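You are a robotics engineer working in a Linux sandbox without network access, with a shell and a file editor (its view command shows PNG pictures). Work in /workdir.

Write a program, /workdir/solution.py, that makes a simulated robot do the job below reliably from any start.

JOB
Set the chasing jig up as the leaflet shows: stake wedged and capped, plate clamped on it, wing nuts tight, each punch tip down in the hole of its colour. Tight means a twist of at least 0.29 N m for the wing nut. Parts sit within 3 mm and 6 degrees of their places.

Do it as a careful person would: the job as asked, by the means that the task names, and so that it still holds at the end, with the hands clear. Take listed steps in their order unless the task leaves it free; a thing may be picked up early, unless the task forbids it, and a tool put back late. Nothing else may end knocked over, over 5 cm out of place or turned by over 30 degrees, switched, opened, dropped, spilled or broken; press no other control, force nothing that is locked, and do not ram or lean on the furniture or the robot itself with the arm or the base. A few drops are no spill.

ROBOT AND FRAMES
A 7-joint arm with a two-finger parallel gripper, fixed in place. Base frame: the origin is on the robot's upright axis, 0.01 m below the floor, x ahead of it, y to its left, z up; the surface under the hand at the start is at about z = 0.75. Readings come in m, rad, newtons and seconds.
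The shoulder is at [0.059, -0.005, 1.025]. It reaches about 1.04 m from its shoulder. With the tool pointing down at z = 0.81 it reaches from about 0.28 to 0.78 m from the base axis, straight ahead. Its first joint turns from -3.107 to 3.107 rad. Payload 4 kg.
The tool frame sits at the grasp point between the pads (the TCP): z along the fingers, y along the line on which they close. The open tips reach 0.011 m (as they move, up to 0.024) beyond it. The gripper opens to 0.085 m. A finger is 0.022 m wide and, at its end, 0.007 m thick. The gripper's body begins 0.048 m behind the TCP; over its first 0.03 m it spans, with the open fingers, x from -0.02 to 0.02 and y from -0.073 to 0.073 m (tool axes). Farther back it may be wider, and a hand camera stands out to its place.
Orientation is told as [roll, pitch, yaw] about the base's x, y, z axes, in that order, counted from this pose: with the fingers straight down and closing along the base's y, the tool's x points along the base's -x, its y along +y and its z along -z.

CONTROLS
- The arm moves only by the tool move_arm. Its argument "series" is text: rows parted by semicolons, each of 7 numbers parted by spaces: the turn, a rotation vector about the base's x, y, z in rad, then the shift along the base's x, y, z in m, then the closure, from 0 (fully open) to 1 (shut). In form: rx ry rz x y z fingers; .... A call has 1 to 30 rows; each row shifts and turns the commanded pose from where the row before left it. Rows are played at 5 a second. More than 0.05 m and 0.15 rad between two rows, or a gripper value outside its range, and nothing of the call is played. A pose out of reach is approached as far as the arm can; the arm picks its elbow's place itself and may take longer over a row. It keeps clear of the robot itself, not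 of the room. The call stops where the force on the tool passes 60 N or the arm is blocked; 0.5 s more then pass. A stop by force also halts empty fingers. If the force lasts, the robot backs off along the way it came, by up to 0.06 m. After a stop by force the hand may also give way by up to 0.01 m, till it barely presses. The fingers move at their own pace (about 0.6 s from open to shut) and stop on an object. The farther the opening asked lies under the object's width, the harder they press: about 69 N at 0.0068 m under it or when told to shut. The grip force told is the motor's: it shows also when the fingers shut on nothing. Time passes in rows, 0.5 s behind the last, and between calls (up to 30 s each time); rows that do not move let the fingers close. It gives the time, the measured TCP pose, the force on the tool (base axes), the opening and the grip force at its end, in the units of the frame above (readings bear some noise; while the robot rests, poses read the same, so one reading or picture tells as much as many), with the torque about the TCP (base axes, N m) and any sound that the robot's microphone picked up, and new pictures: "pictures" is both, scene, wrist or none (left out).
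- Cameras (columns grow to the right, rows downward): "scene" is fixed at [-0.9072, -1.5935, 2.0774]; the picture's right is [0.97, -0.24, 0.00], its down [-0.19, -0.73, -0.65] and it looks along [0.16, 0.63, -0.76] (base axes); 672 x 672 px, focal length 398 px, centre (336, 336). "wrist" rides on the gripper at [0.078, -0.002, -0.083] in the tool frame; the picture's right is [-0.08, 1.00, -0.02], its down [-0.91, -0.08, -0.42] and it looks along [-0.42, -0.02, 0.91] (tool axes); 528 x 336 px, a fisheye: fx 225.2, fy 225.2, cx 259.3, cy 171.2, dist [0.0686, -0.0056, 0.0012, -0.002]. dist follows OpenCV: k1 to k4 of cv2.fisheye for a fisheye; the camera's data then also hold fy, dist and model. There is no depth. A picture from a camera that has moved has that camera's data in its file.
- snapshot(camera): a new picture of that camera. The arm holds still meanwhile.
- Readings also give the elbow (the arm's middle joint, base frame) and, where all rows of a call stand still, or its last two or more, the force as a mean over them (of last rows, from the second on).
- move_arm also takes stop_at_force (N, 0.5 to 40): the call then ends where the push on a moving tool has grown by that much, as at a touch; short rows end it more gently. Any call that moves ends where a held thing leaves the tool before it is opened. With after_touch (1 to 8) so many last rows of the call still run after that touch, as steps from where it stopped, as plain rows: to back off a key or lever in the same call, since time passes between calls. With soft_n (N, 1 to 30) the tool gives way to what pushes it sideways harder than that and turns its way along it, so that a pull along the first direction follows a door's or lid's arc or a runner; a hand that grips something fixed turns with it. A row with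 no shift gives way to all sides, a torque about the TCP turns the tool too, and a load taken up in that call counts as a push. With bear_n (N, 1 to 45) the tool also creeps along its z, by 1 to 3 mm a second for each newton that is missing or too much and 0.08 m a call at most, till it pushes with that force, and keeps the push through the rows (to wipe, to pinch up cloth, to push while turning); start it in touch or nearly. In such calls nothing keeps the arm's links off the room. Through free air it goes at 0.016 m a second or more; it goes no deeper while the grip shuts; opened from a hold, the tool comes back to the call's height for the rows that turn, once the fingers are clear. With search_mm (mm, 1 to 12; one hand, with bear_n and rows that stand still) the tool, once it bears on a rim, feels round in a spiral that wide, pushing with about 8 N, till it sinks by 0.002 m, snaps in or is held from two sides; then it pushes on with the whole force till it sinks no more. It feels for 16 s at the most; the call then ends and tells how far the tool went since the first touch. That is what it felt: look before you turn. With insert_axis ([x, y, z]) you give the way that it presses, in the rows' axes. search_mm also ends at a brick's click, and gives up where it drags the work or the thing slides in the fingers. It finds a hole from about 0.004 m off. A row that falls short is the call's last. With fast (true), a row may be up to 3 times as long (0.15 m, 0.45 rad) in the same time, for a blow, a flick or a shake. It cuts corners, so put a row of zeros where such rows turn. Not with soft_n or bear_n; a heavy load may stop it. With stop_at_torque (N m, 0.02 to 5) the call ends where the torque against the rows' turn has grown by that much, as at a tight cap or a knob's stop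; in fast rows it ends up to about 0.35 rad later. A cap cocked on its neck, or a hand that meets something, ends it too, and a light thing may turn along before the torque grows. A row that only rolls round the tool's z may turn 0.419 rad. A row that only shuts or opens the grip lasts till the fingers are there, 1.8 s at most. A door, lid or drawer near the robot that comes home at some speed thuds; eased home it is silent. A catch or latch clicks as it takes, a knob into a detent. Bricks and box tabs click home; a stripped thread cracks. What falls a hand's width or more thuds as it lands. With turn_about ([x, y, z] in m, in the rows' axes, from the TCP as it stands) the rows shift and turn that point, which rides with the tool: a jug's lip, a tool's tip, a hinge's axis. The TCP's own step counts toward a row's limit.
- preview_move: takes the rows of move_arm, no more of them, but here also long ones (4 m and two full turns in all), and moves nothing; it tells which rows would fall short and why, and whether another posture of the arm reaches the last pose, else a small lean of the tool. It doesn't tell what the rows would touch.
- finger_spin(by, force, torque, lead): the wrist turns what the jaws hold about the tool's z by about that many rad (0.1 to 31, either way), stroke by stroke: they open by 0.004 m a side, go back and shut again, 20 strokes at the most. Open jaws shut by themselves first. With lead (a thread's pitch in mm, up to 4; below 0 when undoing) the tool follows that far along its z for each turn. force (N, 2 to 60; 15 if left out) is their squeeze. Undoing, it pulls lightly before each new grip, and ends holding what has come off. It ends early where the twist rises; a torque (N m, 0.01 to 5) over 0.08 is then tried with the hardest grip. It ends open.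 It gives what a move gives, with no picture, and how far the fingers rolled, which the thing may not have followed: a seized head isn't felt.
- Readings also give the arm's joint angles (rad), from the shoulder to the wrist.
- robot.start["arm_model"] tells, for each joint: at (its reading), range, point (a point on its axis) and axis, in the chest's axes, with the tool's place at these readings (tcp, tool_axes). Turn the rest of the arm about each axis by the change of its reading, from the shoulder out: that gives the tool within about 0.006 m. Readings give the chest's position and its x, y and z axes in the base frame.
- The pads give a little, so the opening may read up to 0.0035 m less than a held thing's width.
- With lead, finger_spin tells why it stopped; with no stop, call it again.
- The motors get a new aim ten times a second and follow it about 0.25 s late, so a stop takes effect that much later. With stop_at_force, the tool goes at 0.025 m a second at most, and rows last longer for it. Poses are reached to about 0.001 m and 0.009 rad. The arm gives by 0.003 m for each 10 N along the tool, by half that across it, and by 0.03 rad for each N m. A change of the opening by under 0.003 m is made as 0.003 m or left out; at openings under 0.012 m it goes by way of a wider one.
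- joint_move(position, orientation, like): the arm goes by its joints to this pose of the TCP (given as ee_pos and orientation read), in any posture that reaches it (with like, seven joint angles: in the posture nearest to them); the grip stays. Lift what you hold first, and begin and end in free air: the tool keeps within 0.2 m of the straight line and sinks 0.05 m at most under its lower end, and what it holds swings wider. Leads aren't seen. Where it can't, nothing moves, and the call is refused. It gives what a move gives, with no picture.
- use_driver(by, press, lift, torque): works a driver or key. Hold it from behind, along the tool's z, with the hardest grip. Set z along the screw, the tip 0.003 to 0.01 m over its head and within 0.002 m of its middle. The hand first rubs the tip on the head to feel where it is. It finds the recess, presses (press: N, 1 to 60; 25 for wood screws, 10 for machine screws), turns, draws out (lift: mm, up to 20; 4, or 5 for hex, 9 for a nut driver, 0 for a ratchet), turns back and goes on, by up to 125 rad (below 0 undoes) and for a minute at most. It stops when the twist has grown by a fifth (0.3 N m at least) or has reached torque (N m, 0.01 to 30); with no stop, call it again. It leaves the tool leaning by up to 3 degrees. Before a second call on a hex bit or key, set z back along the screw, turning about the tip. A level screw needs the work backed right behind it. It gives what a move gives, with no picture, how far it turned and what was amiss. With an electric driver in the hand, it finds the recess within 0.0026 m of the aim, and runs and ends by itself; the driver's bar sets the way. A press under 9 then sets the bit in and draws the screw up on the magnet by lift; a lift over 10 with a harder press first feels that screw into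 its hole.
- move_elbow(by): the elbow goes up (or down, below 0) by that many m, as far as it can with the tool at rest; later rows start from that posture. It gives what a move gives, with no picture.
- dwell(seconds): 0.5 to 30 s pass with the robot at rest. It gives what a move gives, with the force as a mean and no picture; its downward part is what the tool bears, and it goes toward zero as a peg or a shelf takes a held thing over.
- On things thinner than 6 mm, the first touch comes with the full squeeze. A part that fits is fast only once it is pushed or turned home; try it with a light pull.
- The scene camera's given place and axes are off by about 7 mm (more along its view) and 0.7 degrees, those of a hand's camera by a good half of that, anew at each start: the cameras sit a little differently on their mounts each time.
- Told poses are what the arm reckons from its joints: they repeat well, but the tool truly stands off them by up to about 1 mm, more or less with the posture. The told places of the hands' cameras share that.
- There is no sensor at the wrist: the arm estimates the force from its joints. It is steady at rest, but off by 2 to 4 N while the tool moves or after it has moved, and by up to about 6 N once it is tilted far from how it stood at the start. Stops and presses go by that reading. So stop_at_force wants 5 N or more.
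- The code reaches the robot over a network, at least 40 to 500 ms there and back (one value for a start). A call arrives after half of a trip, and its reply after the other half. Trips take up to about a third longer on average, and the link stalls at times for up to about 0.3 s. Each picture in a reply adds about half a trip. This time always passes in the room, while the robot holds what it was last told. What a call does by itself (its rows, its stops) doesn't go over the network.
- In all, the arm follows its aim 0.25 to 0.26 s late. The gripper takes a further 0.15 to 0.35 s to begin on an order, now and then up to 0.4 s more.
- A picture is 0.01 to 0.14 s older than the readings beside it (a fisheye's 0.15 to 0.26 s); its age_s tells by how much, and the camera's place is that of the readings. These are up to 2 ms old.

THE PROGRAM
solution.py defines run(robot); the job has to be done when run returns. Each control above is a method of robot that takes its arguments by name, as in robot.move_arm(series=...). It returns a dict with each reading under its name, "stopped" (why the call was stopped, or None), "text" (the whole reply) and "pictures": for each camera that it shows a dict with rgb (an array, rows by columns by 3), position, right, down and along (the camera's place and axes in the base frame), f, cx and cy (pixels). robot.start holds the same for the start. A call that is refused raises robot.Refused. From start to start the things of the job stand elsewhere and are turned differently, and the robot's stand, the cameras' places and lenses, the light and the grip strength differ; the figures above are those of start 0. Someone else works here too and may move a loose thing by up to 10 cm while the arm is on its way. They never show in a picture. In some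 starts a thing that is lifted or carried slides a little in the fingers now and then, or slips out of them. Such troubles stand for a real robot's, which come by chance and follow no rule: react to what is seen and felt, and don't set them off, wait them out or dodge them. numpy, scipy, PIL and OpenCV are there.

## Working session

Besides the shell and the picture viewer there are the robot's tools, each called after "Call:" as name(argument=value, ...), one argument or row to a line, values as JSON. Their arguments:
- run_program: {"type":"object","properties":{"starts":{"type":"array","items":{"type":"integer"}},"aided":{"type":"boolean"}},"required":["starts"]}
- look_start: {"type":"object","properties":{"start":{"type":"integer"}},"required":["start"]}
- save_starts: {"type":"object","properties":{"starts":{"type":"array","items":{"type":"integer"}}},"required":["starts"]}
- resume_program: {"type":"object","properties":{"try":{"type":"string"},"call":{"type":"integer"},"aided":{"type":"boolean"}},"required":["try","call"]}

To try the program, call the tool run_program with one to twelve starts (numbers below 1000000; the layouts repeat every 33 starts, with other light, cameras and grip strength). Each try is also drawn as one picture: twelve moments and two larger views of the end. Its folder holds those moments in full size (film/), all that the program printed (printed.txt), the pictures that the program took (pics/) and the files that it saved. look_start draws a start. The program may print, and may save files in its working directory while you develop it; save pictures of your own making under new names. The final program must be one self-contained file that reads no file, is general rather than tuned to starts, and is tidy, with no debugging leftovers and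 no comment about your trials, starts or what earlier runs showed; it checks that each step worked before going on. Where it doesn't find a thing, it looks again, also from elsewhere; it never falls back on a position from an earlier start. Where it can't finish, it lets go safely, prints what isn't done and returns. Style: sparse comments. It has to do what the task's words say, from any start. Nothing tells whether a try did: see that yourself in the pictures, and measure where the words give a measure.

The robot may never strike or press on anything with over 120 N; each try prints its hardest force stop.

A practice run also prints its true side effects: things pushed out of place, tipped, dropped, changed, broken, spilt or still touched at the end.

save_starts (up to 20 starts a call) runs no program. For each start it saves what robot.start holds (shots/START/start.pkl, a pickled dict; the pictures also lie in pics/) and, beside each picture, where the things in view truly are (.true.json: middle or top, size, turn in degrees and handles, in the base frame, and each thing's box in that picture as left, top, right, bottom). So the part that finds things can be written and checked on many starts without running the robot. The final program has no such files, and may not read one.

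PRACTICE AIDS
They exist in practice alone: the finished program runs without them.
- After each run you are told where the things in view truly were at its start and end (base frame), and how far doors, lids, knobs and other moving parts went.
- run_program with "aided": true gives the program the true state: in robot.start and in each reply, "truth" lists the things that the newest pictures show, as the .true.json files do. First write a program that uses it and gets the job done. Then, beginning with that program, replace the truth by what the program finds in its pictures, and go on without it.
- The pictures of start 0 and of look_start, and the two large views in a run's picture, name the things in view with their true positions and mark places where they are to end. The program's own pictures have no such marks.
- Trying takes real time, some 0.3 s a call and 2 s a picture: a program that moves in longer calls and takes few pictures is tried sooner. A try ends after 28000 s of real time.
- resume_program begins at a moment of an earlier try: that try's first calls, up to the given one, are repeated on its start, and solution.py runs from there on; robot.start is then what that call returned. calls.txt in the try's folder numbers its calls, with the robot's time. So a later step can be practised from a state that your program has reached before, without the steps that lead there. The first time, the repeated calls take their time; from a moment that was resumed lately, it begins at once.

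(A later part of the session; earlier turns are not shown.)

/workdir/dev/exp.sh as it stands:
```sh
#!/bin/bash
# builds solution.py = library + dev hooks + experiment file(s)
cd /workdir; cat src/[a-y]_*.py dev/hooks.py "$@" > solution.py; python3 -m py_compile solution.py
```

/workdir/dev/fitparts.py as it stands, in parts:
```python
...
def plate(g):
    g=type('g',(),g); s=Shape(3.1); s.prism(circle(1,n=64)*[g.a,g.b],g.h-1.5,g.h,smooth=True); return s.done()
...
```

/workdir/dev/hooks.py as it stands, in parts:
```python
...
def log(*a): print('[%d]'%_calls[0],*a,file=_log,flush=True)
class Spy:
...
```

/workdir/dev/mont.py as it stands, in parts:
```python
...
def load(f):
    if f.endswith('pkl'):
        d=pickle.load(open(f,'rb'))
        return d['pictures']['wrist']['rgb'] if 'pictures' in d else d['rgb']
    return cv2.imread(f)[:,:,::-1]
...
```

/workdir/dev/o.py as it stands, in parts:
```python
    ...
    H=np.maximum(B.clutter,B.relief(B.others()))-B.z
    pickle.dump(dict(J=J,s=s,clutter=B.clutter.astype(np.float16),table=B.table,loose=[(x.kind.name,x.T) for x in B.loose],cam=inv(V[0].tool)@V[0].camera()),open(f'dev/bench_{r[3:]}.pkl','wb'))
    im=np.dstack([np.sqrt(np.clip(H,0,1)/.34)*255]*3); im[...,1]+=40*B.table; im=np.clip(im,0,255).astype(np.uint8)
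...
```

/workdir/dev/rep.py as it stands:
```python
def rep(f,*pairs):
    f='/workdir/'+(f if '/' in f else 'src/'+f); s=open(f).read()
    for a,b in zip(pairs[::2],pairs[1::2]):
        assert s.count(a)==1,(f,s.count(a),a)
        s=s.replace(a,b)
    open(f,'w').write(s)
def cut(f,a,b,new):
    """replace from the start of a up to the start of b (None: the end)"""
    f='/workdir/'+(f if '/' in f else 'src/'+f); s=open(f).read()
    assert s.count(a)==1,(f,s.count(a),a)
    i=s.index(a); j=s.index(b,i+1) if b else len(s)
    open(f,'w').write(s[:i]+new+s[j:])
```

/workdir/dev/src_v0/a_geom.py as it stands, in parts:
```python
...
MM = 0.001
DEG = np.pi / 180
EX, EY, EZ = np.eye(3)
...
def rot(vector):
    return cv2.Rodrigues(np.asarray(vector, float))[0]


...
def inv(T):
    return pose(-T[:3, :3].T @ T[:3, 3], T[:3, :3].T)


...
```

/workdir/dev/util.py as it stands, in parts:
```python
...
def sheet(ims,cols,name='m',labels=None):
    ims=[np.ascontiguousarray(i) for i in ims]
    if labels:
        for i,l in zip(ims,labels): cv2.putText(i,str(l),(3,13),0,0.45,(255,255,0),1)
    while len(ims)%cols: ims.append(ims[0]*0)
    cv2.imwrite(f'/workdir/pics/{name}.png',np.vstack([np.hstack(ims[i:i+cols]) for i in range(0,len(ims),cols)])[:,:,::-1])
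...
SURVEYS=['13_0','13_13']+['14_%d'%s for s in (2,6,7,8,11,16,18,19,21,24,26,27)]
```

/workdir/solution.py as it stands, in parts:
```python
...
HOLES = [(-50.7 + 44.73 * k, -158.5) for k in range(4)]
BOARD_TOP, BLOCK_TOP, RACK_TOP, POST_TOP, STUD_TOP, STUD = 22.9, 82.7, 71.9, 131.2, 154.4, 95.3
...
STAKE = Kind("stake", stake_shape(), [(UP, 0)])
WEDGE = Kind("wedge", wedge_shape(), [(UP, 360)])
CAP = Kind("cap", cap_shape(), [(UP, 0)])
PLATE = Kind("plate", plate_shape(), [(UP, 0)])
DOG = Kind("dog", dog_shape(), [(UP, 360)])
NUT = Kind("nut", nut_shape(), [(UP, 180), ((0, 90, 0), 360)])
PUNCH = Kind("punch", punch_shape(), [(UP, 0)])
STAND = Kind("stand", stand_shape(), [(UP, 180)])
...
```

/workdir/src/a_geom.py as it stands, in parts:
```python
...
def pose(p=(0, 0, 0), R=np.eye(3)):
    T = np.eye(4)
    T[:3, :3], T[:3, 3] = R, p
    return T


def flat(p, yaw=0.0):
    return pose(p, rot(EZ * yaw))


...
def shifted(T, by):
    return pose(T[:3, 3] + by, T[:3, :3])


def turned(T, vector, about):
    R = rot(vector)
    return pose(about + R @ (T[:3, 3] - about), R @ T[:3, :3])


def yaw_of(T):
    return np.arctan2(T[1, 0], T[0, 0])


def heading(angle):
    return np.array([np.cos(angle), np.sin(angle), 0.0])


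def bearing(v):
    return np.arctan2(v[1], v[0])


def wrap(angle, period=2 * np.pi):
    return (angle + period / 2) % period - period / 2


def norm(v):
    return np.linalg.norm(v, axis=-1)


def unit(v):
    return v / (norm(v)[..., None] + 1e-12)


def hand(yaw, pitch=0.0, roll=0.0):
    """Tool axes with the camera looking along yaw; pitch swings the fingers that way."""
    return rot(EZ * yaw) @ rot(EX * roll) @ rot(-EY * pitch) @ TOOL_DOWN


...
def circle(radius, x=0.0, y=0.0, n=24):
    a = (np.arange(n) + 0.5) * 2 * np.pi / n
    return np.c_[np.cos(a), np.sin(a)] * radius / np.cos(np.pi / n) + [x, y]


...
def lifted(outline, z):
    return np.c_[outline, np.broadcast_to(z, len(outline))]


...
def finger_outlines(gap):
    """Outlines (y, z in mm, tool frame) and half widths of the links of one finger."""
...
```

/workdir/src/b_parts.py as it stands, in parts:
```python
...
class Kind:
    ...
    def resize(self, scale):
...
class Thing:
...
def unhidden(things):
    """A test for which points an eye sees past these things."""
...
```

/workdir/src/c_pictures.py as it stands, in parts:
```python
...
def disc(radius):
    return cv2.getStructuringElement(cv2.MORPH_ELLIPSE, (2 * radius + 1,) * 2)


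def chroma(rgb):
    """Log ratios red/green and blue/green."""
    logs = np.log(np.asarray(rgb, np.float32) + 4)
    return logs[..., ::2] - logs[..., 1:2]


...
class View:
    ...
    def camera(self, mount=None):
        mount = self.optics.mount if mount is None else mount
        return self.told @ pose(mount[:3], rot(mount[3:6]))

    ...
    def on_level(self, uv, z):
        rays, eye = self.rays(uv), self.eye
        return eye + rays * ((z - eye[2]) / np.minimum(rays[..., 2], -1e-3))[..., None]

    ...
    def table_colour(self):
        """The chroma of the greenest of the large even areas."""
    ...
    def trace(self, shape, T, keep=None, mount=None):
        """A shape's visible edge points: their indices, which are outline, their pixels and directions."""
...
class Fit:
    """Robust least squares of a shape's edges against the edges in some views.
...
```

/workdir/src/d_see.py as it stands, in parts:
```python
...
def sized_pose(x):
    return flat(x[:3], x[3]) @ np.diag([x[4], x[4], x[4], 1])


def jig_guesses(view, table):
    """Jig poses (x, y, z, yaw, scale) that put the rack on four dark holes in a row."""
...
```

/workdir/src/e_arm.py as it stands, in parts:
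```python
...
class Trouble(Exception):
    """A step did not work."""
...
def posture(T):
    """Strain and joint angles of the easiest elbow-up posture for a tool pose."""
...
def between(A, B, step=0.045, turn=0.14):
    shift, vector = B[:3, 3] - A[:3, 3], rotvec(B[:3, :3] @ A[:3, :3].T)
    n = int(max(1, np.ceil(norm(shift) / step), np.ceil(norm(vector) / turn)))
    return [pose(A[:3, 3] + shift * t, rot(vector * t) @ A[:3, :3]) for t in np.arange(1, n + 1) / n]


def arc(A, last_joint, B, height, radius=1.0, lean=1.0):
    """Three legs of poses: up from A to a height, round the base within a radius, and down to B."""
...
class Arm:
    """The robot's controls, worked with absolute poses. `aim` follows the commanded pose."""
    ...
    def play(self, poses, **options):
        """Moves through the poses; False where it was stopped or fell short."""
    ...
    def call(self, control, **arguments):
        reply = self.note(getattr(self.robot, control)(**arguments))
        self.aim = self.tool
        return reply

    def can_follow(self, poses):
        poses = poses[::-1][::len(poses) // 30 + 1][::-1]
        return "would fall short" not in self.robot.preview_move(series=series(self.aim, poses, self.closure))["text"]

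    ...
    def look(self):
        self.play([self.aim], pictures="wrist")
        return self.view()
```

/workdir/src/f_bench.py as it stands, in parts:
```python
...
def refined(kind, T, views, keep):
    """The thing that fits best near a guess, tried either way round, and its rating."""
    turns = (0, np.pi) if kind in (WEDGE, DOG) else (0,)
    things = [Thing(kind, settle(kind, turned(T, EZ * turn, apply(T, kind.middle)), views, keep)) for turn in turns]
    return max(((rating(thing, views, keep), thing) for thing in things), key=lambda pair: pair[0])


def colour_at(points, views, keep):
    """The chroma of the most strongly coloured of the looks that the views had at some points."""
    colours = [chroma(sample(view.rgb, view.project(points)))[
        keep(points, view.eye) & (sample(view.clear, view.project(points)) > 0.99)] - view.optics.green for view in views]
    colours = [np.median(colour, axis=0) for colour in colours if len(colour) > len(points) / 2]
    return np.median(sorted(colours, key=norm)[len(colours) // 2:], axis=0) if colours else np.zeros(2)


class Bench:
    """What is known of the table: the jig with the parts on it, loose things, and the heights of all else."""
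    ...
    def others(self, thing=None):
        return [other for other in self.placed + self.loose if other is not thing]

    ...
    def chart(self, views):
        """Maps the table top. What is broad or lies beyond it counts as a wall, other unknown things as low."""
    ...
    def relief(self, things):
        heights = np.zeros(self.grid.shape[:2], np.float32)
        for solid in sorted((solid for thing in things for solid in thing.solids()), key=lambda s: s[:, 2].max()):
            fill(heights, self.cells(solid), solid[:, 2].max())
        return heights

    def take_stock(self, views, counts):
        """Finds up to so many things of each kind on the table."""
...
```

```bash
cd /workdir && python3 - <<'EOF'
exec(open('/workdir/dev/rep.py').read())
rep('e_arm.py','self.closure))["text"]','self.closure))')
EOF
cat > src/g_plan.py <<'EOF'


# ---------------------------------------------------------------- grasps and clearance

ALL_ROUND = np.arange(0, 360, 15) * DEG
ACROSS, ALONG = np.array([90, 270]) * DEG, np.array([0, 180]) * DEG
PLATE_SLOPE = 24 * DEG

# A grip: its cost, the point between the pads, the headings of the closing line, the width there, how far
# the tips should reach past the point and how far below it they may, and whether it suits the thing's place.
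Grip = collections.namedtuple("Grip", "cost point headings width depth room final")
GRIPS = {
    STAKE: [Grip(0, (0, 0, 62), ALL_ROUND, 48.3, 8, 8, True)],
    WEDGE: [Grip(cost, (x, 0, 8.5), ACROSS, 11.6, 6, 6, x < -20)
            for cost, x in ((0.1, -50), (0, -38), (0.1, -28), (0, -6), (0.5, 20))],
    CAP: [Grip(0, (0, 0, 10), ALL_ROUND, 56.5, 6, 7, True)],
    DOG: [Grip(0, (1, 0, 6), ACROSS, 21.2, 4, 4, True), Grip(0.4, (14, 0, 6), ACROSS, 21.2, 4, 4, True),
          Grip(0.6, (-11, 0, 6), ACROSS, 21.2, 4, 4, True), Grip(0.6, (-1.4, 0, 6), ALONG, 49.2, 4, 4, False)],
    NUT: [Grip(0, (0, 0, 14), ACROSS, 38.7, 6, 7, True)],
    PUNCH: [Grip(0, (0, 0, 82), ALL_ROUND, 11.5, 10, 14, True)],
}

# A grasp: its cost, the tool's pose, the thing's pose in the tool once it is held, its width and the opening.
Grasp = collections.namedtuple("Grasp", "cost tool hold width opening")


def tip_reach(gap):
    return finger_outlines(gap)[0][0][0][1] * MM


def pad_spot(R, depth, room, downs):
    """Where on the pads (x, and how far in from the tips) a point sits best if they may sink only so far under it."""
    x, inset = np.meshgrid(np.arange(-9, 9.1, 0.5) * MM, np.linspace(1.5 * MM, depth, 12))
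    merit = np.minimum(inset, 11 * MM - np.abs(x)) + 0.3 * inset - 0.1 * np.abs(x)
    for down in np.array(downs) @ R:
        merit[11 * MM * abs(down[0]) - x * down[0] + inset * down[2] > room + 1e-5] = -1
    best = np.unravel_index(merit.argmax(), merit.shape)
    return (x[best], inset[best]) if merit[best] > 0 else None


def side_grasps(thing, final, next_down=-EZ):
    """Grasps with the closing line level, and for a mere move also ones that lean sideways."""
    kind, mm = thing.kind, thing.kind.mm
    floor = apply(thing.T, kind.corners)[:, 2].min()
    pitches = [0] if final and kind is NUT else np.arange(-70, 71, 10) * DEG
    for grip in (grip for grip in GRIPS[kind] if grip.final or not final):
        point, width = apply(thing.T, np.array(grip.point) * mm), grip.width * mm
        room = min(grip.room * mm, point[2] - floor - 2 * MM)
        for y, pitch in itertools.product([thing.T[:3, :3] @ heading(a) for a in grip.headings], pitches):
            z = rot(y * pitch) @ unit(y * y[2] - EZ)
            R = np.c_[np.cross(y, z), y, z]
            spot = abs(y[2]) < 0.3 and pad_spot(R, grip.depth * mm, room, [-EZ, next_down])
            if not spot:
                continue
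            tool = pose(point - R @ [spot[0], 0, tip_reach(width) - spot[1]], R)
            cost, hold = grip.cost + 1.5 * abs(pitch) + 2 * abs(y[2]), inv(tool) @ thing.T
            for extra, slack in ((0, 0.016), (0.7, 0.008)):
                yield Grasp(cost + extra, tool, hold, width, width + slack)
            for roll in np.array([-24, -12, 12, 24] if not final and width < 0.025 else []) * DEG:
                leaning = shifted(turned(tool, R[:, 0] * roll, point), EZ * (width / 2 + 0.012) * abs(roll))
                yield Grasp(cost + 1 + 4 * abs(roll), leaning, hold, width, width + 0.01)


def rim_grasps(plate):
    """Pinches of the plate's sloping wall, with one finger under it."""
    for angle, side, roll in itertools.product(ALL_ROUND, (-1, 1), np.array([54, 48, 40, 32]) * DEG):
        point = apply(plate.T, (EZ * 13 - heading(angle) * 72) * PLATE.mm)
        R, held = (plate.T[:3, :3] @ hand(angle - side * np.pi / 2, 0, side * a) for a in (roll, np.pi / 2 - PLATE_SLOPE))
        tool, held = (pose(point - axes[:, 2] * (tip_reach(0) - 0.006), axes) for axes in (R, held))
        yield Grasp(6 * (54 * DEG - roll), tool, inv(held) @ plate.T, 0.003, 0.014)


def grasps(thing, final, next_down=-EZ):
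    return rim_grasps(thing) if thing.kind is PLATE else side_grasps(thing, final, next_down)


@functools.lru_cache(None)
def finger_points(gap_mm):
    points = []
    for outline, half in finger_outlines(gap_mm * MM):
        for a, b in zip(np.array(outline), np.roll(outline, 1, axis=0)):
            points += [(x, side * y, z) for y, z in np.linspace(a, b, int(norm(b - a) / 9) + 1, endpoint=False)
                       for side in (-1, 1) for x in np.linspace(-half, half, int(half / 4) + 2)]
    return np.array(points) * MM


def body_points(eye):
    """Points on the gripper's body, the wrist, the camera and its bracket, in the tool frame."""
    rings = [lifted(circle(36 if z > -110 else 48, n=14), z) for z in range(-66, -340, -18)]
    x, y, z = eye / MM
    rings += [lifted(circle(radius, x - inward, y, 10), z + dz)
              for radius, inward, dz in ((8, 0, 8), (21, 0, 2), (24, -2, -12), (24, 0, -28), (24, 15, -45))]
    return np.vstack(rings) * MM


class Terrain:
    """Heights that the hand has to stay above, widened by a small, a middling and a large margin."""

    def __init__(self, bench, things, body):
        heights = np.maximum(bench.clutter, bench.relief(things))
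        self.bench, self.body, self.costs = bench, body, {}
        self.maps = [cv2.dilate(heights, disc(radius)) for radius in (1, 4, 11)]

    def depth(self, points, margin):
        return (self.bench.at(self.maps[margin], points) - points[:, 2]).max()

    def cost(self, T, gap):
        """How awkward and how tight a tool pose is; infinite where it can't be taken."""
        key = (T.round(4) + 0.0).tobytes(), gap
        if key not in self.costs:
            fingers, body = apply(T, finger_points(round(gap / MM))), apply(T, self.body)
            if self.depth(fingers, 0) > -0.001 or self.depth(body, 1) > -0.003:
                self.costs[key] = np.inf
            else:
                self.costs[key] = (posture(T)[0] + 0.8 * (self.depth(fingers, 1) > 0)
                                   + 0.2 * (self.depth(fingers, 2) > 0) + 0.5 * (self.depth(body, 2) > -0.015))
        return self.costs[key]

    def cheapest(self, options, limit=np.inf):
        """Of options (cost, [(tool pose, gap), ...], result), the total cost and the result of the best."""
        best = None
        for cost, stations, result in sorted(options, key=lambda option: option[0]):
            for station in stations:
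                if cost < limit:
                    cost += self.cost(*station)
            if cost < limit:
                limit, best = cost, result
        return limit, best
EOF
cat > src/h_look.py <<'EOF'


# ---------------------------------------------------------------- getting about and looking

SURVEY = [(-0.1, 0.15), (0, 0.38), (0.22, 0.36), (0.2, 0.1), (0.2, -0.15), (0.24, -0.38), (0, -0.42), (-0.1, -0.2)]
CALIBRATION = [(50, 0), (90, 25), (130, 0), (180, -22), (230, 0), (270, 25), (310, 0)]
COUNTS = {STAKE: 1, WEDGE: 1, CAP: 1, PLATE: 1, DOG: 3, NUT: 3, PUNCH: 4, STAND: 1, KEEPER: 1}


class Scout:
    """Moves the hand over the bench and keeps the knowledge of it up to date."""

    def __init__(self, robot):
        self.arm, self.held, self.shunned = Arm(robot), None, []
        self.camera = inv(self.arm.tool) @ self.arm.view().camera()

    def eye_pose(self, R, point, distance):
        """The tool pose with these axes from which the camera sees a point clear of the fingers, and the ray."""
        ray = R @ self.camera[:3, :3] @ rot(EX * 12 * DEG)[:, 2]
        return pose(point - distance * ray - R @ self.camera[:3, 3], R), ray

    def look_from_high(self, R, point, distance):
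        T = self.eye_pose(R, point, distance)[0]
        if np.isfinite(posture(T)[0]):
            path = sum(arc(self.arm.aim, self.arm.last_joint, T, 0), [])
            if self.arm.can_follow(path):
                self.arm.play(path)
        return self.arm.look()

    def find_jig(self):
        """Finds the jig, and from views all round it the size of things and the camera's true place."""
        arm, view = self.arm, self.arm.view()
        JIG.resize(1)
        top = (norm(chroma(view.rgb) - view.table_colour()) < 0.1) & (view.clear > 0)
        spots = view.on_level(np.argwhere(top)[:, ::-1], 0.745)
        ahead = bearing(np.unique(np.round(spots[norm(spots[:, :2]) < 0.85] / 0.03), axis=0).sum(axis=0))
        for swing, yaw in itertools.product((0, 0.35, -0.35, 0.7, -0.7), (180, 130)):
            toward = ahead + swing
            view = self.look_from_high(hand(toward + yaw * DEG, -10 * DEG), heading(toward) * 0.48 + EZ * 0.78, 0.36)
            fits = [Fit(JIG.shape, [view], sized_pose, guess, [0.02, 0.02, 0.003, 0.1, 0.1], (8, 6, 4, 3))
                    for guess in jig_guesses(view, 0.745)]
            fit = max(fits, key=lambda fit: fit.quality, default=None)
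            if fit and fit.quality > 0.65:
                break
        else:
            raise Trouble("the jig was not found")
        arm.ease()
        centre = apply(sized_pose(fit.x), [0, -0.03, 0.08])
        self.views = [view] + [self.look_from_high(hand(bearing(centre) + yaw * DEG, pitch * DEG), centre,
                                                   0.28 if pitch else 0.24) for yaw, pitch in CALIBRATION]
        fit = Fit(JIG.shape, self.views, sized_pose, np.r_[fit.x, np.zeros(6)],
                  [0.01, 0.01, 0.02, 0.05, 0.05] + [0.004] * 3 + [0.007] * 3, (10, 8, 6, 4, 3, 2, 2), calibrate=True)
        if fit.quality < 0.7:
            raise Trouble("the views of the jig do not agree")
        arm.optics.mount = fit.x[5:]
        arm.optics.green = np.median([view.table_colour() for view in self.views], axis=0)
        self.camera = inv(view.tool) @ view.camera()
        for kind in KINDS:
            kind.resize(fit.x[4])
        self.bench = Bench(flat(fit.x[:3], fit.x[3]))
        self.bench.chart(self.views)
        self.ring_colours = [colour_at(apply(self.bench.jig, lifted(circle(10.5, x, y, 8), RACK_TOP) * JIG.mm),
                                       self.views, unhidden(self.bench.placed)) for x, y in HOLES]

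    def terrain(self, thing=None):
        return Terrain(self.bench, self.bench.others(thing), body_points(self.camera[:3, 3]))

    def dislike(self, T):
        """A cost for poses like those where something went wrong."""
        return sum(1.5 for bad in self.shunned if norm((T - bad)[:3, 3]) < 0.08 and np.trace(T[:3, :3].T @ bad[:3, :3]) > 2.8)

    def route(self, T, terrain):
        """A way to T that carries the hand and its load over everything between."""
        arm, bench = self.arm, self.bench
        points = np.vstack([finger_points(round(arm.gap / MM)), terrain.body]
                           + ([apply(self.held.hold, self.held.thing.kind.shape.points),
                               apply(self.held.hold, self.held.thing.kind.corners)] if self.held else []))
        for radius, lean in itertools.product((1.0, 0.6, 0.45), (1, 0.6, 0)):
            across = arc(arm.aim, arm.last_joint, T, 0, radius, lean)[1] or [T]
            if any(bench.at(bench.walls, P[P[:, 2] < bench.z + 0.34]).any() for P in (apply(A, points) for A in across)):
                continue
            fine = [C for A, B in zip([arm.aim] + across, across) for C in between(A, B, 0.02, 0.1)]
            height = max((np.minimum(bench.at(terrain.maps[2], P), bench.z + 165 * JIG.mm) - P[:, 2]).max() + A[2, 3]
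                         for A, P in ((A, apply(A, points)) for A in fine)) + 0.02
            up, across, down = arc(arm.aim, arm.last_joint, T, height, radius, lean)
            if all(np.isfinite(posture(A)[0]) for A in across[1:]):
                path = up + up[-1:] + across + across[-1:] + down
                if arm.can_follow(path):
                    return path
        return None

    def travel(self, T, terrain=None):
        terrain = terrain or self.terrain(self.held and self.held.thing)
        self.arm.ease()
        path = self.route(T, terrain)
        if not path or not self.arm.play(path):
            self.shunned.append(T)
            raise Trouble("the way was not free")

    def look_at(self, point, distances, ray_cost, thing=None):
        """Takes a picture of a point from the handiest place."""
        terrain, sight, options = self.terrain(), self.terrain(thing), []
        for yaw, pitch, (rank, distance) in itertools.product(ALL_ROUND, np.arange(-50, 51, 10) * DEG, enumerate(distances)):
            T, ray = self.eye_pose(hand(yaw, pitch), point, distance)
            line = point - np.outer(np.arange(0.02, 0.16, 0.008), ray)
            blocked = 3 * (sight.depth(line, 0) > 0) + (sight.depth(line, 1) > 0) + 0.4 * (sight.depth(line, 2) > 0)
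            turn = 3 - np.trace(T[:3, :3].T @ self.arm.aim[:3, :3])
            cost = ray_cost(ray) + 0.5 * rank + 0.1 * turn + self.dislike(T) + (blocked if thing else 0)
            options.append((cost, [(shifted(T, -0.015 * EZ), self.arm.gap), (T, self.arm.gap)], T))
        _, T = terrain.cheapest(options)
        if T is None:
            raise Trouble("there is no place to look from")
        self.travel(T, terrain)
        return self.arm.look()

    def look_down(self, point, distances=(0.2, 0.25, 0.3), thing=None):
        return self.look_at(point, distances, lambda ray: 8 * (1 + ray[2]), thing)

    def survey(self):
        """Looks over the whole table and lists the loose things."""
        bench, views = self.bench, []
        for x, y in SURVEY:
            with contextlib.suppress(Trouble):
                views.append(self.look_down(apply(bench.jig, [x, y, 0]), (0.33, 0.29, 0.4)))
        self.views = views
        bench.take_stock(views, {kind: n - sum(thing.kind is kind for thing in bench.placed) for kind, n in COUNTS.items()})

    def inspect(self, thing):
        """Finds a loose thing's exact pose from close by; the stake and the wedge need slanting views too."""
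        kind, keep = thing.kind, unhidden(self.bench.others(thing))
        views = [self.look_down(thing.middle, (0.24, 0.28) if kind is PLATE else (0.18, 0.22, 0.27), thing)]
        score, seen = refined(kind, thing.T, views, keep)
        if score < 0.6:
            raise Trouble(f"the {kind.name} is not where it was")
        thing.T = seen.T
        if kind in (STAKE, WEDGE):
            def ray_cost(ray):
                seen_before = max(unit(ray[:2]) @ unit((thing.middle - view.eye)[:2]) for view in views[1:] or views)
                return (8 * (ray[2] + 0.6) ** 2 + (4 * (seen_before > 0.85) if len(views) > 1 else 0)
                        + (2 * (ray @ thing.T[:3, 0]) ** 2 if kind is WEDGE else 0))

            point = apply(thing.T, EZ * 0.018) if kind is STAKE else thing.middle
            for _ in range(2 if kind is STAKE else 1):
                views.append(self.look_at(point, (0.17, 0.21, 0.26), ray_cost, thing))
            turns = np.arange(0, 180, 15) * DEG if kind is STAKE else [0]
            thing.T = max((refined(kind, thing.T @ flat(ORIGIN, turn), views, keep) for turn in turns),
                          key=lambda pair: pair[0])[1].T
        return views
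EOF
python3 - <<'EOF'
exec(open('/workdir/dev/rep.py').read())
rep('e_arm.py','''    def can_follow(self''','''    def ease(self):
        """Raises the elbow again where earlier moves have swung it aside."""
        strain, joints = posture(self.tool)
        if np.isfinite(strain) and abs(self.reply["joint angles"][2]) > abs(joints[2]) + 0.25:
            self.call("move_elbow", by=0.2)

    def can_follow(self''')
EOF
cat > dev/e6.py <<'EOF'
def terr(t):
    L=[x for x in _truth[0] or [] if TN[t.kind.name] in x['name']]
    if not L: return t.kind.name,'no truth'
    x=min(L,key=lambda x:norm(x['centre']-t.middle)); y=yaw_of(t.T) if abs(t.T[2,2])>.7 else bearing(t.T[:3,2])
    return '%s d=%s yaw %.1f tilt %s'%(t.kind.name,((t.middle-x['centre'])*1000).round(1),wrap(y-x['yaw']*DEG)/DEG,x['tilt'])
TN={'keeper':'keeper','stake':'steel','wedge':'wedge','cap':'cap','plate':'plate','dog':'dog','wing nut':'nut','punch stand':'stand','punch':'banded'}
def run(robot):
    s=Scout(Spy(robot)); s.find_jig(); log(s.bench.jig,JIG.mm); s.survey(); log(len(s.views),len(s.bench.loose))
    for t in s.bench.loose:
        if t.kind in (STAKE,WEDGE,PLATE,CAP,NUT,DOG):
            try: s.inspect(t); log(terr(t))
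            except Trouble as e: log(t.kind.name,e)
EOF
dev/exp.sh dev/e6.py
cat > dev/mock.py <<'EOF'
# kinematic mock: replays stored pictures only for crash tests of the planners
exec(open('/workdir/dev/util.py').read())
def bench_of(n):
    d=pickle.load(open(f'/workdir/dev/bench_{n}.pkl','rb'))
    for k in KINDS: k.resize(d['s'])
    B=Bench(d['J']); B.clutter=np.float32(B.z+d['clutter']); B.table=d['table']; B.walls=d['clutter']>.3
    B.loose=[Thing([k for k in KINDS if k.name==n][0],T) for n,T in d['loose']]
    return B,d['cam']
EOF
sed -i 's/clutter=B.clutter.astype(np.float16)/clutter=(B.clutter-B.z).astype(np.float16)/; s/^    if int(sys.argv\[1\]): print.*//' dev/o.py; cp dev/o.py dev/stock.py
export OMP_NUM_THREADS=1; python3 dev/stock.py 0 > /tmp/o0 & python3 dev/stock.py 1; wait; cat /tmp/o0
python3 -c "
exec(open('/workdir/dev/util.py').read())
sheet([cv2.resize(cv2.imread(f'pics/h_{r[3:]}.png'),None,fx=.7,fy=.7) for r in SURVEYS],5,labels=SURVEYS)"
```

```text
Traceback (most recent call last):
  File "/workdir/dev/stock.py", line 1, in <module>
    exec(open('/workdir/dev/util.py').read())
    ~~~~^^^^^^^^^^^^^^^^^^^^^^^^^^^^^^^^^^^^^
Traceback (most recent call last):
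  File "<string>", line 2, in <module>
  File "/workdir/src/g_plan.py", line 11, in <module>
    Grip = collections.namedtuple("Grip", "cost point headings width depth room final")
           ^^^^^^^^^^^
NameError: name 'collections' is not defined. Did you forget to import 'collections'?
  File "/workdir/dev/stock.py", line 1, in <module>
    exec(open('/workdir/dev/util.py').read())
    ~~~~^^^^^^^^^^^^^^^^^^^^^^^^^^^^^^^^^^^^^
  File "<string>", line 2, in <module>
  File "/workdir/src/g_plan.py", line 11, in <module>
    Grip = collections.namedtuple("Grip", "cost point headings width depth room final")
           ^^^^^^^^^^^
NameError: name 'collections' is not defined. Did you forget to import 'collections'?
Traceback (most recent call last):
  File "<string>", line 2, in <module>
    exec(open('/workdir/dev/util.py').read())
    ~~~~^^^^^^^^^^^^^^^^^^^^^^^^^^^^^^^^^^^^^
  File "<string>", line 2, in <module>
    exec(open('/workdir/dev/util.py').read())
    
  File "/workdir/src/g_plan.py", line 11, in <module>
    Grip = collections.namedtuple("Grip", "cost point headings width depth room final")
           ^^^^^^^^^^^
NameError: name 'collections' is not defined. Did you forget to import 'collections'?
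```

View /workdir/pics/m.png

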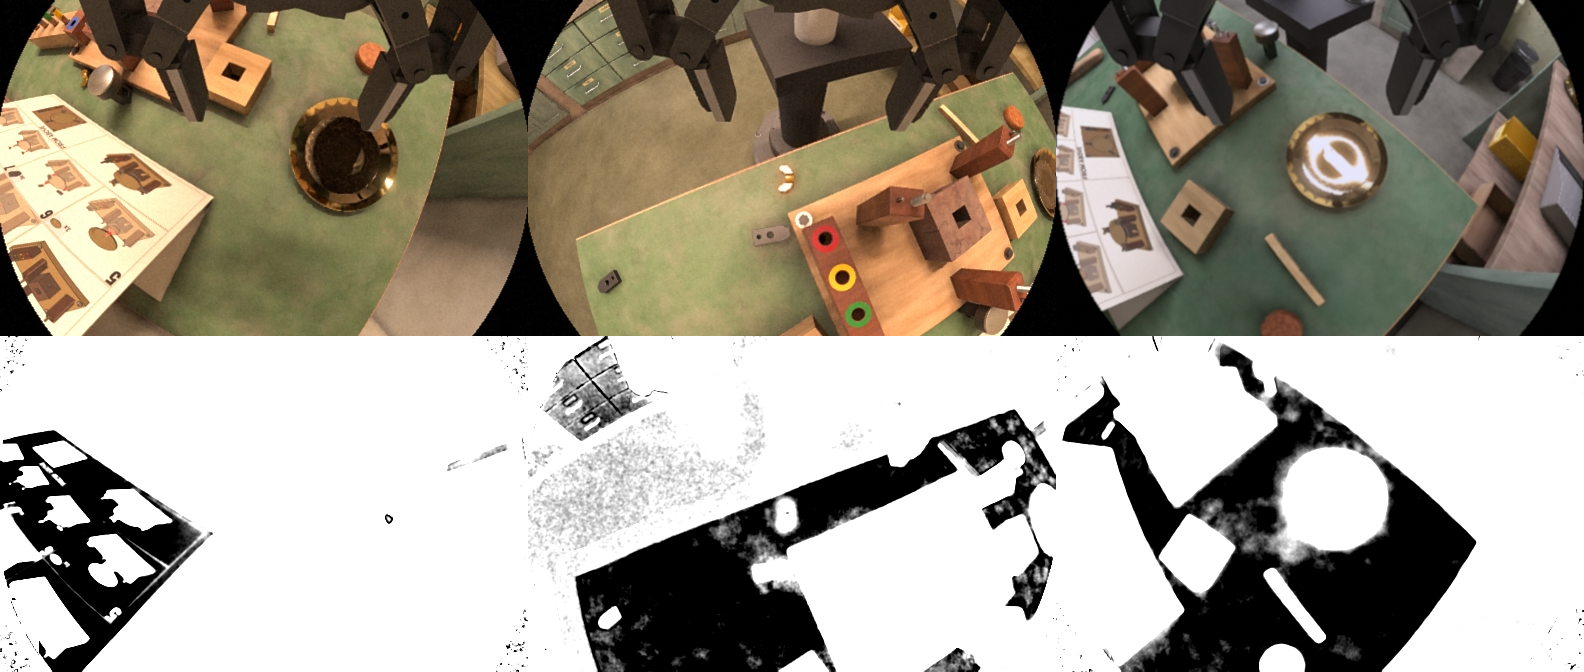

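```bash
cd /workdir && ls -la src dev && wc -l src/*.py && cat src/a_geom.py
```

```text
dev:
total 30288
drwxr-xr-x 3 agent agent    4096 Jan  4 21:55 .
drwxr-xr-x 9 agent agent    4096 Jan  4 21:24 ..
-rw-r--r-- 1 agent agent  192016 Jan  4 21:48 R0.pkl
-rw-r--r-- 1 agent agent  191306 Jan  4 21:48 R1.pkl
-rw-r--r-- 1 agent agent    2782 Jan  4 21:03 base0.py
-rw-r--r-- 1 agent agent 2175965 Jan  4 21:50 bench_0.pkl
-rw-r--r-- 1 agent agent 2175965 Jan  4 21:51 bench_11.pkl
-rw-r--r-- 1 agent agent 2175965 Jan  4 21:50 bench_13.pkl
-rw-r--r-- 1 agent agent 2175965 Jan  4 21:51 bench_16.pkl
-rw-r--r-- 1 agent agent 2175965 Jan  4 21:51 bench_18.pkl
-rw-r--r-- 1 agent agent 2175965 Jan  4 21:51 bench_19.pkl
-rw-r--r-- 1 agent agent 2175965 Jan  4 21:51 bench_2.pkl
-rw-r--r-- 1 agent agent 2175965 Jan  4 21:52 bench_21.pkl
-rw-r--r-- 1 agent agent 2175965 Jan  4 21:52 bench_24.pkl
-rw-r--r-- 1 agent agent 2175965 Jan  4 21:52 bench_26.pkl
-rw-r--r-- 1 agent agent 2175965 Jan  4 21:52 bench_27.pkl
-rw-r--r-- 1 agent agent 2175965 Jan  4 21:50 bench_6.pkl
-rw-r--r-- 1 agent agent 2175965 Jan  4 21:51 bench_7.pkl
-rw-r--r-- 1 agent agent 2175965 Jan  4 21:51 bench_8.pkl
-rw-r--r-- 1 agent agent     789 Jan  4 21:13 e1.py
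-rw-r--r-- 1 agent agent    1598 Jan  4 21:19 e2.py
-rw-r--r-- 1 agent agent    2516 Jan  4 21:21 e3.py
-rw-r--r-- 1 agent agent    2542 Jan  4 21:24 e4.py
-rw-r--r-- 1 agent agent    1683 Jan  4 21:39 e5.py
-rw-r--r-- 1 agent agent     820 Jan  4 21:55 e6.py
-rw-r--r-- 1 agent agent     315 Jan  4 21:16 ecommon.py
-rwxr-xr-x 1 agent agent     175 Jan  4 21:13 exp.sh
-rw-r--r-- 1 agent agent    2337 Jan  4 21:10 fitjig.py
-rw-r--r-- 1 agent agent    1261 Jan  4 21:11 fitjig2.py
-rw-r--r-- 1 agent agent    2578 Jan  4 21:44 fitjig3.py
-rw-r--r-- 1 agent agent    2153 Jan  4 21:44 fitparts.py
-rw-r--r-- 1 agent agent    1840 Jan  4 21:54 hooks.py
-rw-r--r-- 1 agent agent     487 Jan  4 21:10 j4.pkl
-rw-r--r-- 1 agent agent     442 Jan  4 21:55 mock.py
-rw-r--r-- 1 agent agent     770 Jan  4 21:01 mont.py
-rw-r--r-- 1 agent agent    1339 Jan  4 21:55 o.py
-rw-r--r-- 1 agent agent     376 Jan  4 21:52 o2.py
-rw-r--r-- 1 agent agent     416 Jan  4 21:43 param.py
-rw-r--r-- 1 agent agent     519 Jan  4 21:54 rep.py
-rw-r--r-- 1 agent agent     323 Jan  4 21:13 show.py
drwxr-xr-x 2 agent agent    4096 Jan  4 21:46 src_v0
-rw-r--r-- 1 agent agent    1339 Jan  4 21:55 stock.py
-rw-r--r-- 1 agent agent     680 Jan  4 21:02 tab2.py
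-rw-r--r-- 1 agent agent    1746 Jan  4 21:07 tri.py
-rw-r--r-- 1 agent agent    4299 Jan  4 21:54 util.py

src:
total 80
drwxr-xr-x 2 agent agent  4096 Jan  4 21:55 .
drwxr-xr-x 9 agent agent  4096 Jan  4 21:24 ..
-rw-r--r-- 1 agent agent  5669 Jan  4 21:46 a_geom.py
-rw-r--r-- 1 agent agent  4773 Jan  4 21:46 b_parts.py
-rw-r--r-- 1 agent agent 10272 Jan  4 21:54 c_pictures.py
-rw-r--r-- 1 agent agent  5015 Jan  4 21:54 d_see.py
-rw-r--r-- 1 agent agent  7373 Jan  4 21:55 e_arm.py
-rw-r--r-- 1 agent agent  4713 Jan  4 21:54 f_bench.py
-rw-r--r-- 1 agent agent  6701 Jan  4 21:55 g_plan.py
-rw-r--r-- 1 agent agent  8479 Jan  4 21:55 h_look.py
  178 src/a_geom.py
  131 src/b_parts.py
  206 src/c_pictures.py
  101 src/d_see.py
  172 src/e_arm.py
   91 src/f_bench.py
  128 src/g_plan.py
  148 src/h_look.py
 1155 total
"""Sets up the chasing jig: stake, wedge, cap, plate, dogs, wing nuts, punches.

Everything is found with the wrist camera by fitting shape models to its pictures.
Lengths are in metres; shapes are written in millimetres at scale 1.
"""
import functools
import itertools

import cv2
import numpy as np
from scipy import ndimage
from scipy.spatial import ConvexHull
from scipy.spatial.transform import Rotation

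MM = 0.001
DEG = np.pi / 180
EX, EY, EZ = np.eye(3)
TOOL_DOWN = np.diag([-1.0, 1.0, -1.0])


# ---------------------------------------------------------------- poses

def rot(vector):
    return cv2.Rodrigues(np.asarray(vector, float))[0]


def rotvec(matrix):
    return Rotation.from_matrix(matrix[:3, :3]).as_rotvec()


def pose(p=(0, 0, 0), R=np.eye(3)):
    T = np.eye(4)
    T[:3, :3], T[:3, 3] = R, p
    return T


def flat(p, yaw=0.0):
    return pose(p, rot(EZ * yaw))


def inv(T):
    return pose(-T[:3, :3].T @ T[:3, 3], T[:3, :3].T)


def apply(T, points):
    return np.asarray(points, float) @ T[:3, :3].T + T[:3, 3]


def shifted(T, by):
    return pose(T[:3, 3] + by, T[:3, :3])


def turned(T, vector, about):
    R = rot(vector)
    return pose(about + R @ (T[:3, 3] - about), R @ T[:3, :3])


def yaw_of(T):
    return np.arctan2(T[1, 0], T[0, 0])


def heading(angle):
    return np.array([np.cos(angle), np.sin(angle), 0.0])


def bearing(v):
    return np.arctan2(v[1], v[0])


def wrap(angle, period=2 * np.pi):
    return (angle + period / 2) % period - period / 2


def norm(v):
    return np.linalg.norm(v, axis=-1)


def unit(v):
    return v / (norm(v)[..., None] + 1e-12)


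def hand(yaw, pitch=0.0, roll=0.0):
    """Tool axes with the camera looking along yaw; pitch swings the fingers that way."""
    return rot(EZ * yaw) @ rot(EX * roll) @ rot(-EY * pitch) @ TOOL_DOWN


# ---------------------------------------------------------------- shapes

def circle(radius, x=0.0, y=0.0, n=24):
    a = (np.arange(n) + 0.5) * 2 * np.pi / n
    return np.c_[np.cos(a), np.sin(a)] * radius / np.cos(np.pi / n) + [x, y]


def rect(x0, x1, y0, y1):
    return np.array([[x0, y0], [x1, y0], [x1, y1], [x0, y1]], float)


def lifted(outline, z):
    return np.c_[outline, np.broadcast_to(z, len(outline))]


class Shape:
    """Convex solids, and points on their edges with the faces that meet there."""

    def __init__(self, step, mm):
        self.step, self.mm, self.rows, self.corners, self.planes = step, mm, [], [], []

    def edge(self, a, b, face1, face2, smooth=False):
        n = max(1, int(round(norm(b - a) / self.step)))
        for t in (np.arange(n) + 0.5) / n:
            self.rows.append(np.r_[(a + t * (b - a)) * self.mm, unit(b - a), face1, face2, smooth])

    def solid(self, corners):
        self.corners.append(corners * self.mm)
        self.planes.append(np.unique(ConvexHull(corners * self.mm).equations.round(7), axis=0))

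    def prism(self, outline, z0, z1, T=np.eye(4), smooth=False, foot=True, top=True):
        low, high = apply(T, lifted(outline, z0)), apply(T, lifted(outline, z1))
        up = T[:3, 2]
        sides = unit(np.cross(low - np.roll(low, 1, axis=0), up))
        for i in range(len(low)):
            if top:
                self.edge(high[i - 1], high[i], sides[i], up, smooth)
            if foot:
                self.edge(low[i - 1], low[i], sides[i], -up, smooth)
            self.edge(low[i - 1], high[i - 1], sides[i - 1], sides[i], smooth)
        self.solid(np.vstack([low, high]))

    def mark(self, outline, z, T=np.eye(4)):
        loop = apply(T, lifted(outline, z))
        for i in range(len(loop)):
            self.edge(loop[i - 1], loop[i], T[:3, 2], T[:3, 2])

    def finish(self):
        rows = np.array(self.rows)
        self.points, self.tangents, self.face1, self.face2 = np.split(rows[:, :12], 4, axis=1)
        self.smooth = rows[:, 12] > 0

    def hides(self, points, eye):
        hidden = np.zeros(len(points), bool)
        for planes in self.planes:
            depth = points @ planes[:, :3].T + planes[:, 3] + 0.2 * MM
            rate = (eye - points) @ planes[:, :3].T
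            t = -depth / np.where(np.abs(rate) < 1e-12, 1e-12, rate)
            enter = np.where(rate < 0, t, 0).max(axis=1)
            leave = np.where(rate >= 0, t, 1).min(axis=1)
            hidden |= enter < leave
        return hidden

    def visible(self, eye):
        to_eye = unit(eye - self.points)
        a, b = (to_eye * self.face1).sum(1), (to_eye * self.face2).sum(1)
        outline = a * b < 0
        index = np.flatnonzero(outline | (~self.smooth & (np.minimum(a, b) > 0.12)))
        index = index[~self.hides(self.points[index], eye)]
        return index, outline[index]


def finger_outlines(gap):
    """Outlines (y, z in mm, tool frame) and half widths of the links of one finger."""
    a = np.arctan2(37, 44) - np.arcsin((gap / MM / 2 - 5.7) / 57.5)
    c, s = np.cos(a), np.sin(a)
    y, tip = gap / MM / 2, 44 * c + 37 * s - 33
    ky, kz = 30.6 + 31.5 * c + 3.7 * s, -83.5 + 31.5 * s - 3.7 * c
    return [
        ([(y, tip), (y + 7.5, tip), (y + 7.5, tip - 38), (y, tip - 38)], 11),
        ([(y + 7, tip - 4), (y + 14, tip - 20), (y + 14, tip - 45), (y + 7, tip - 45)], 8),
        ([(y + 1, tip - 39), (y + 14, tip - 38), (y + 30, tip - 46), (ky + 7, kz + 3),
          (ky + 5, kz - 6), (30, -90), (7, -78)], 19.5),
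    ]


def gripper_solids(gap):
    solids = [np.array(list(itertools.product((-30, 30), (-38, 38), (-63, -75)))) * MM]
    for outline, half in finger_outlines(gap):
        for side in (-1, 1):
            solids.append(np.array([(x, side * y, z) for y, z in outline for x in (-half, half)]) * MM)
    return solids
```

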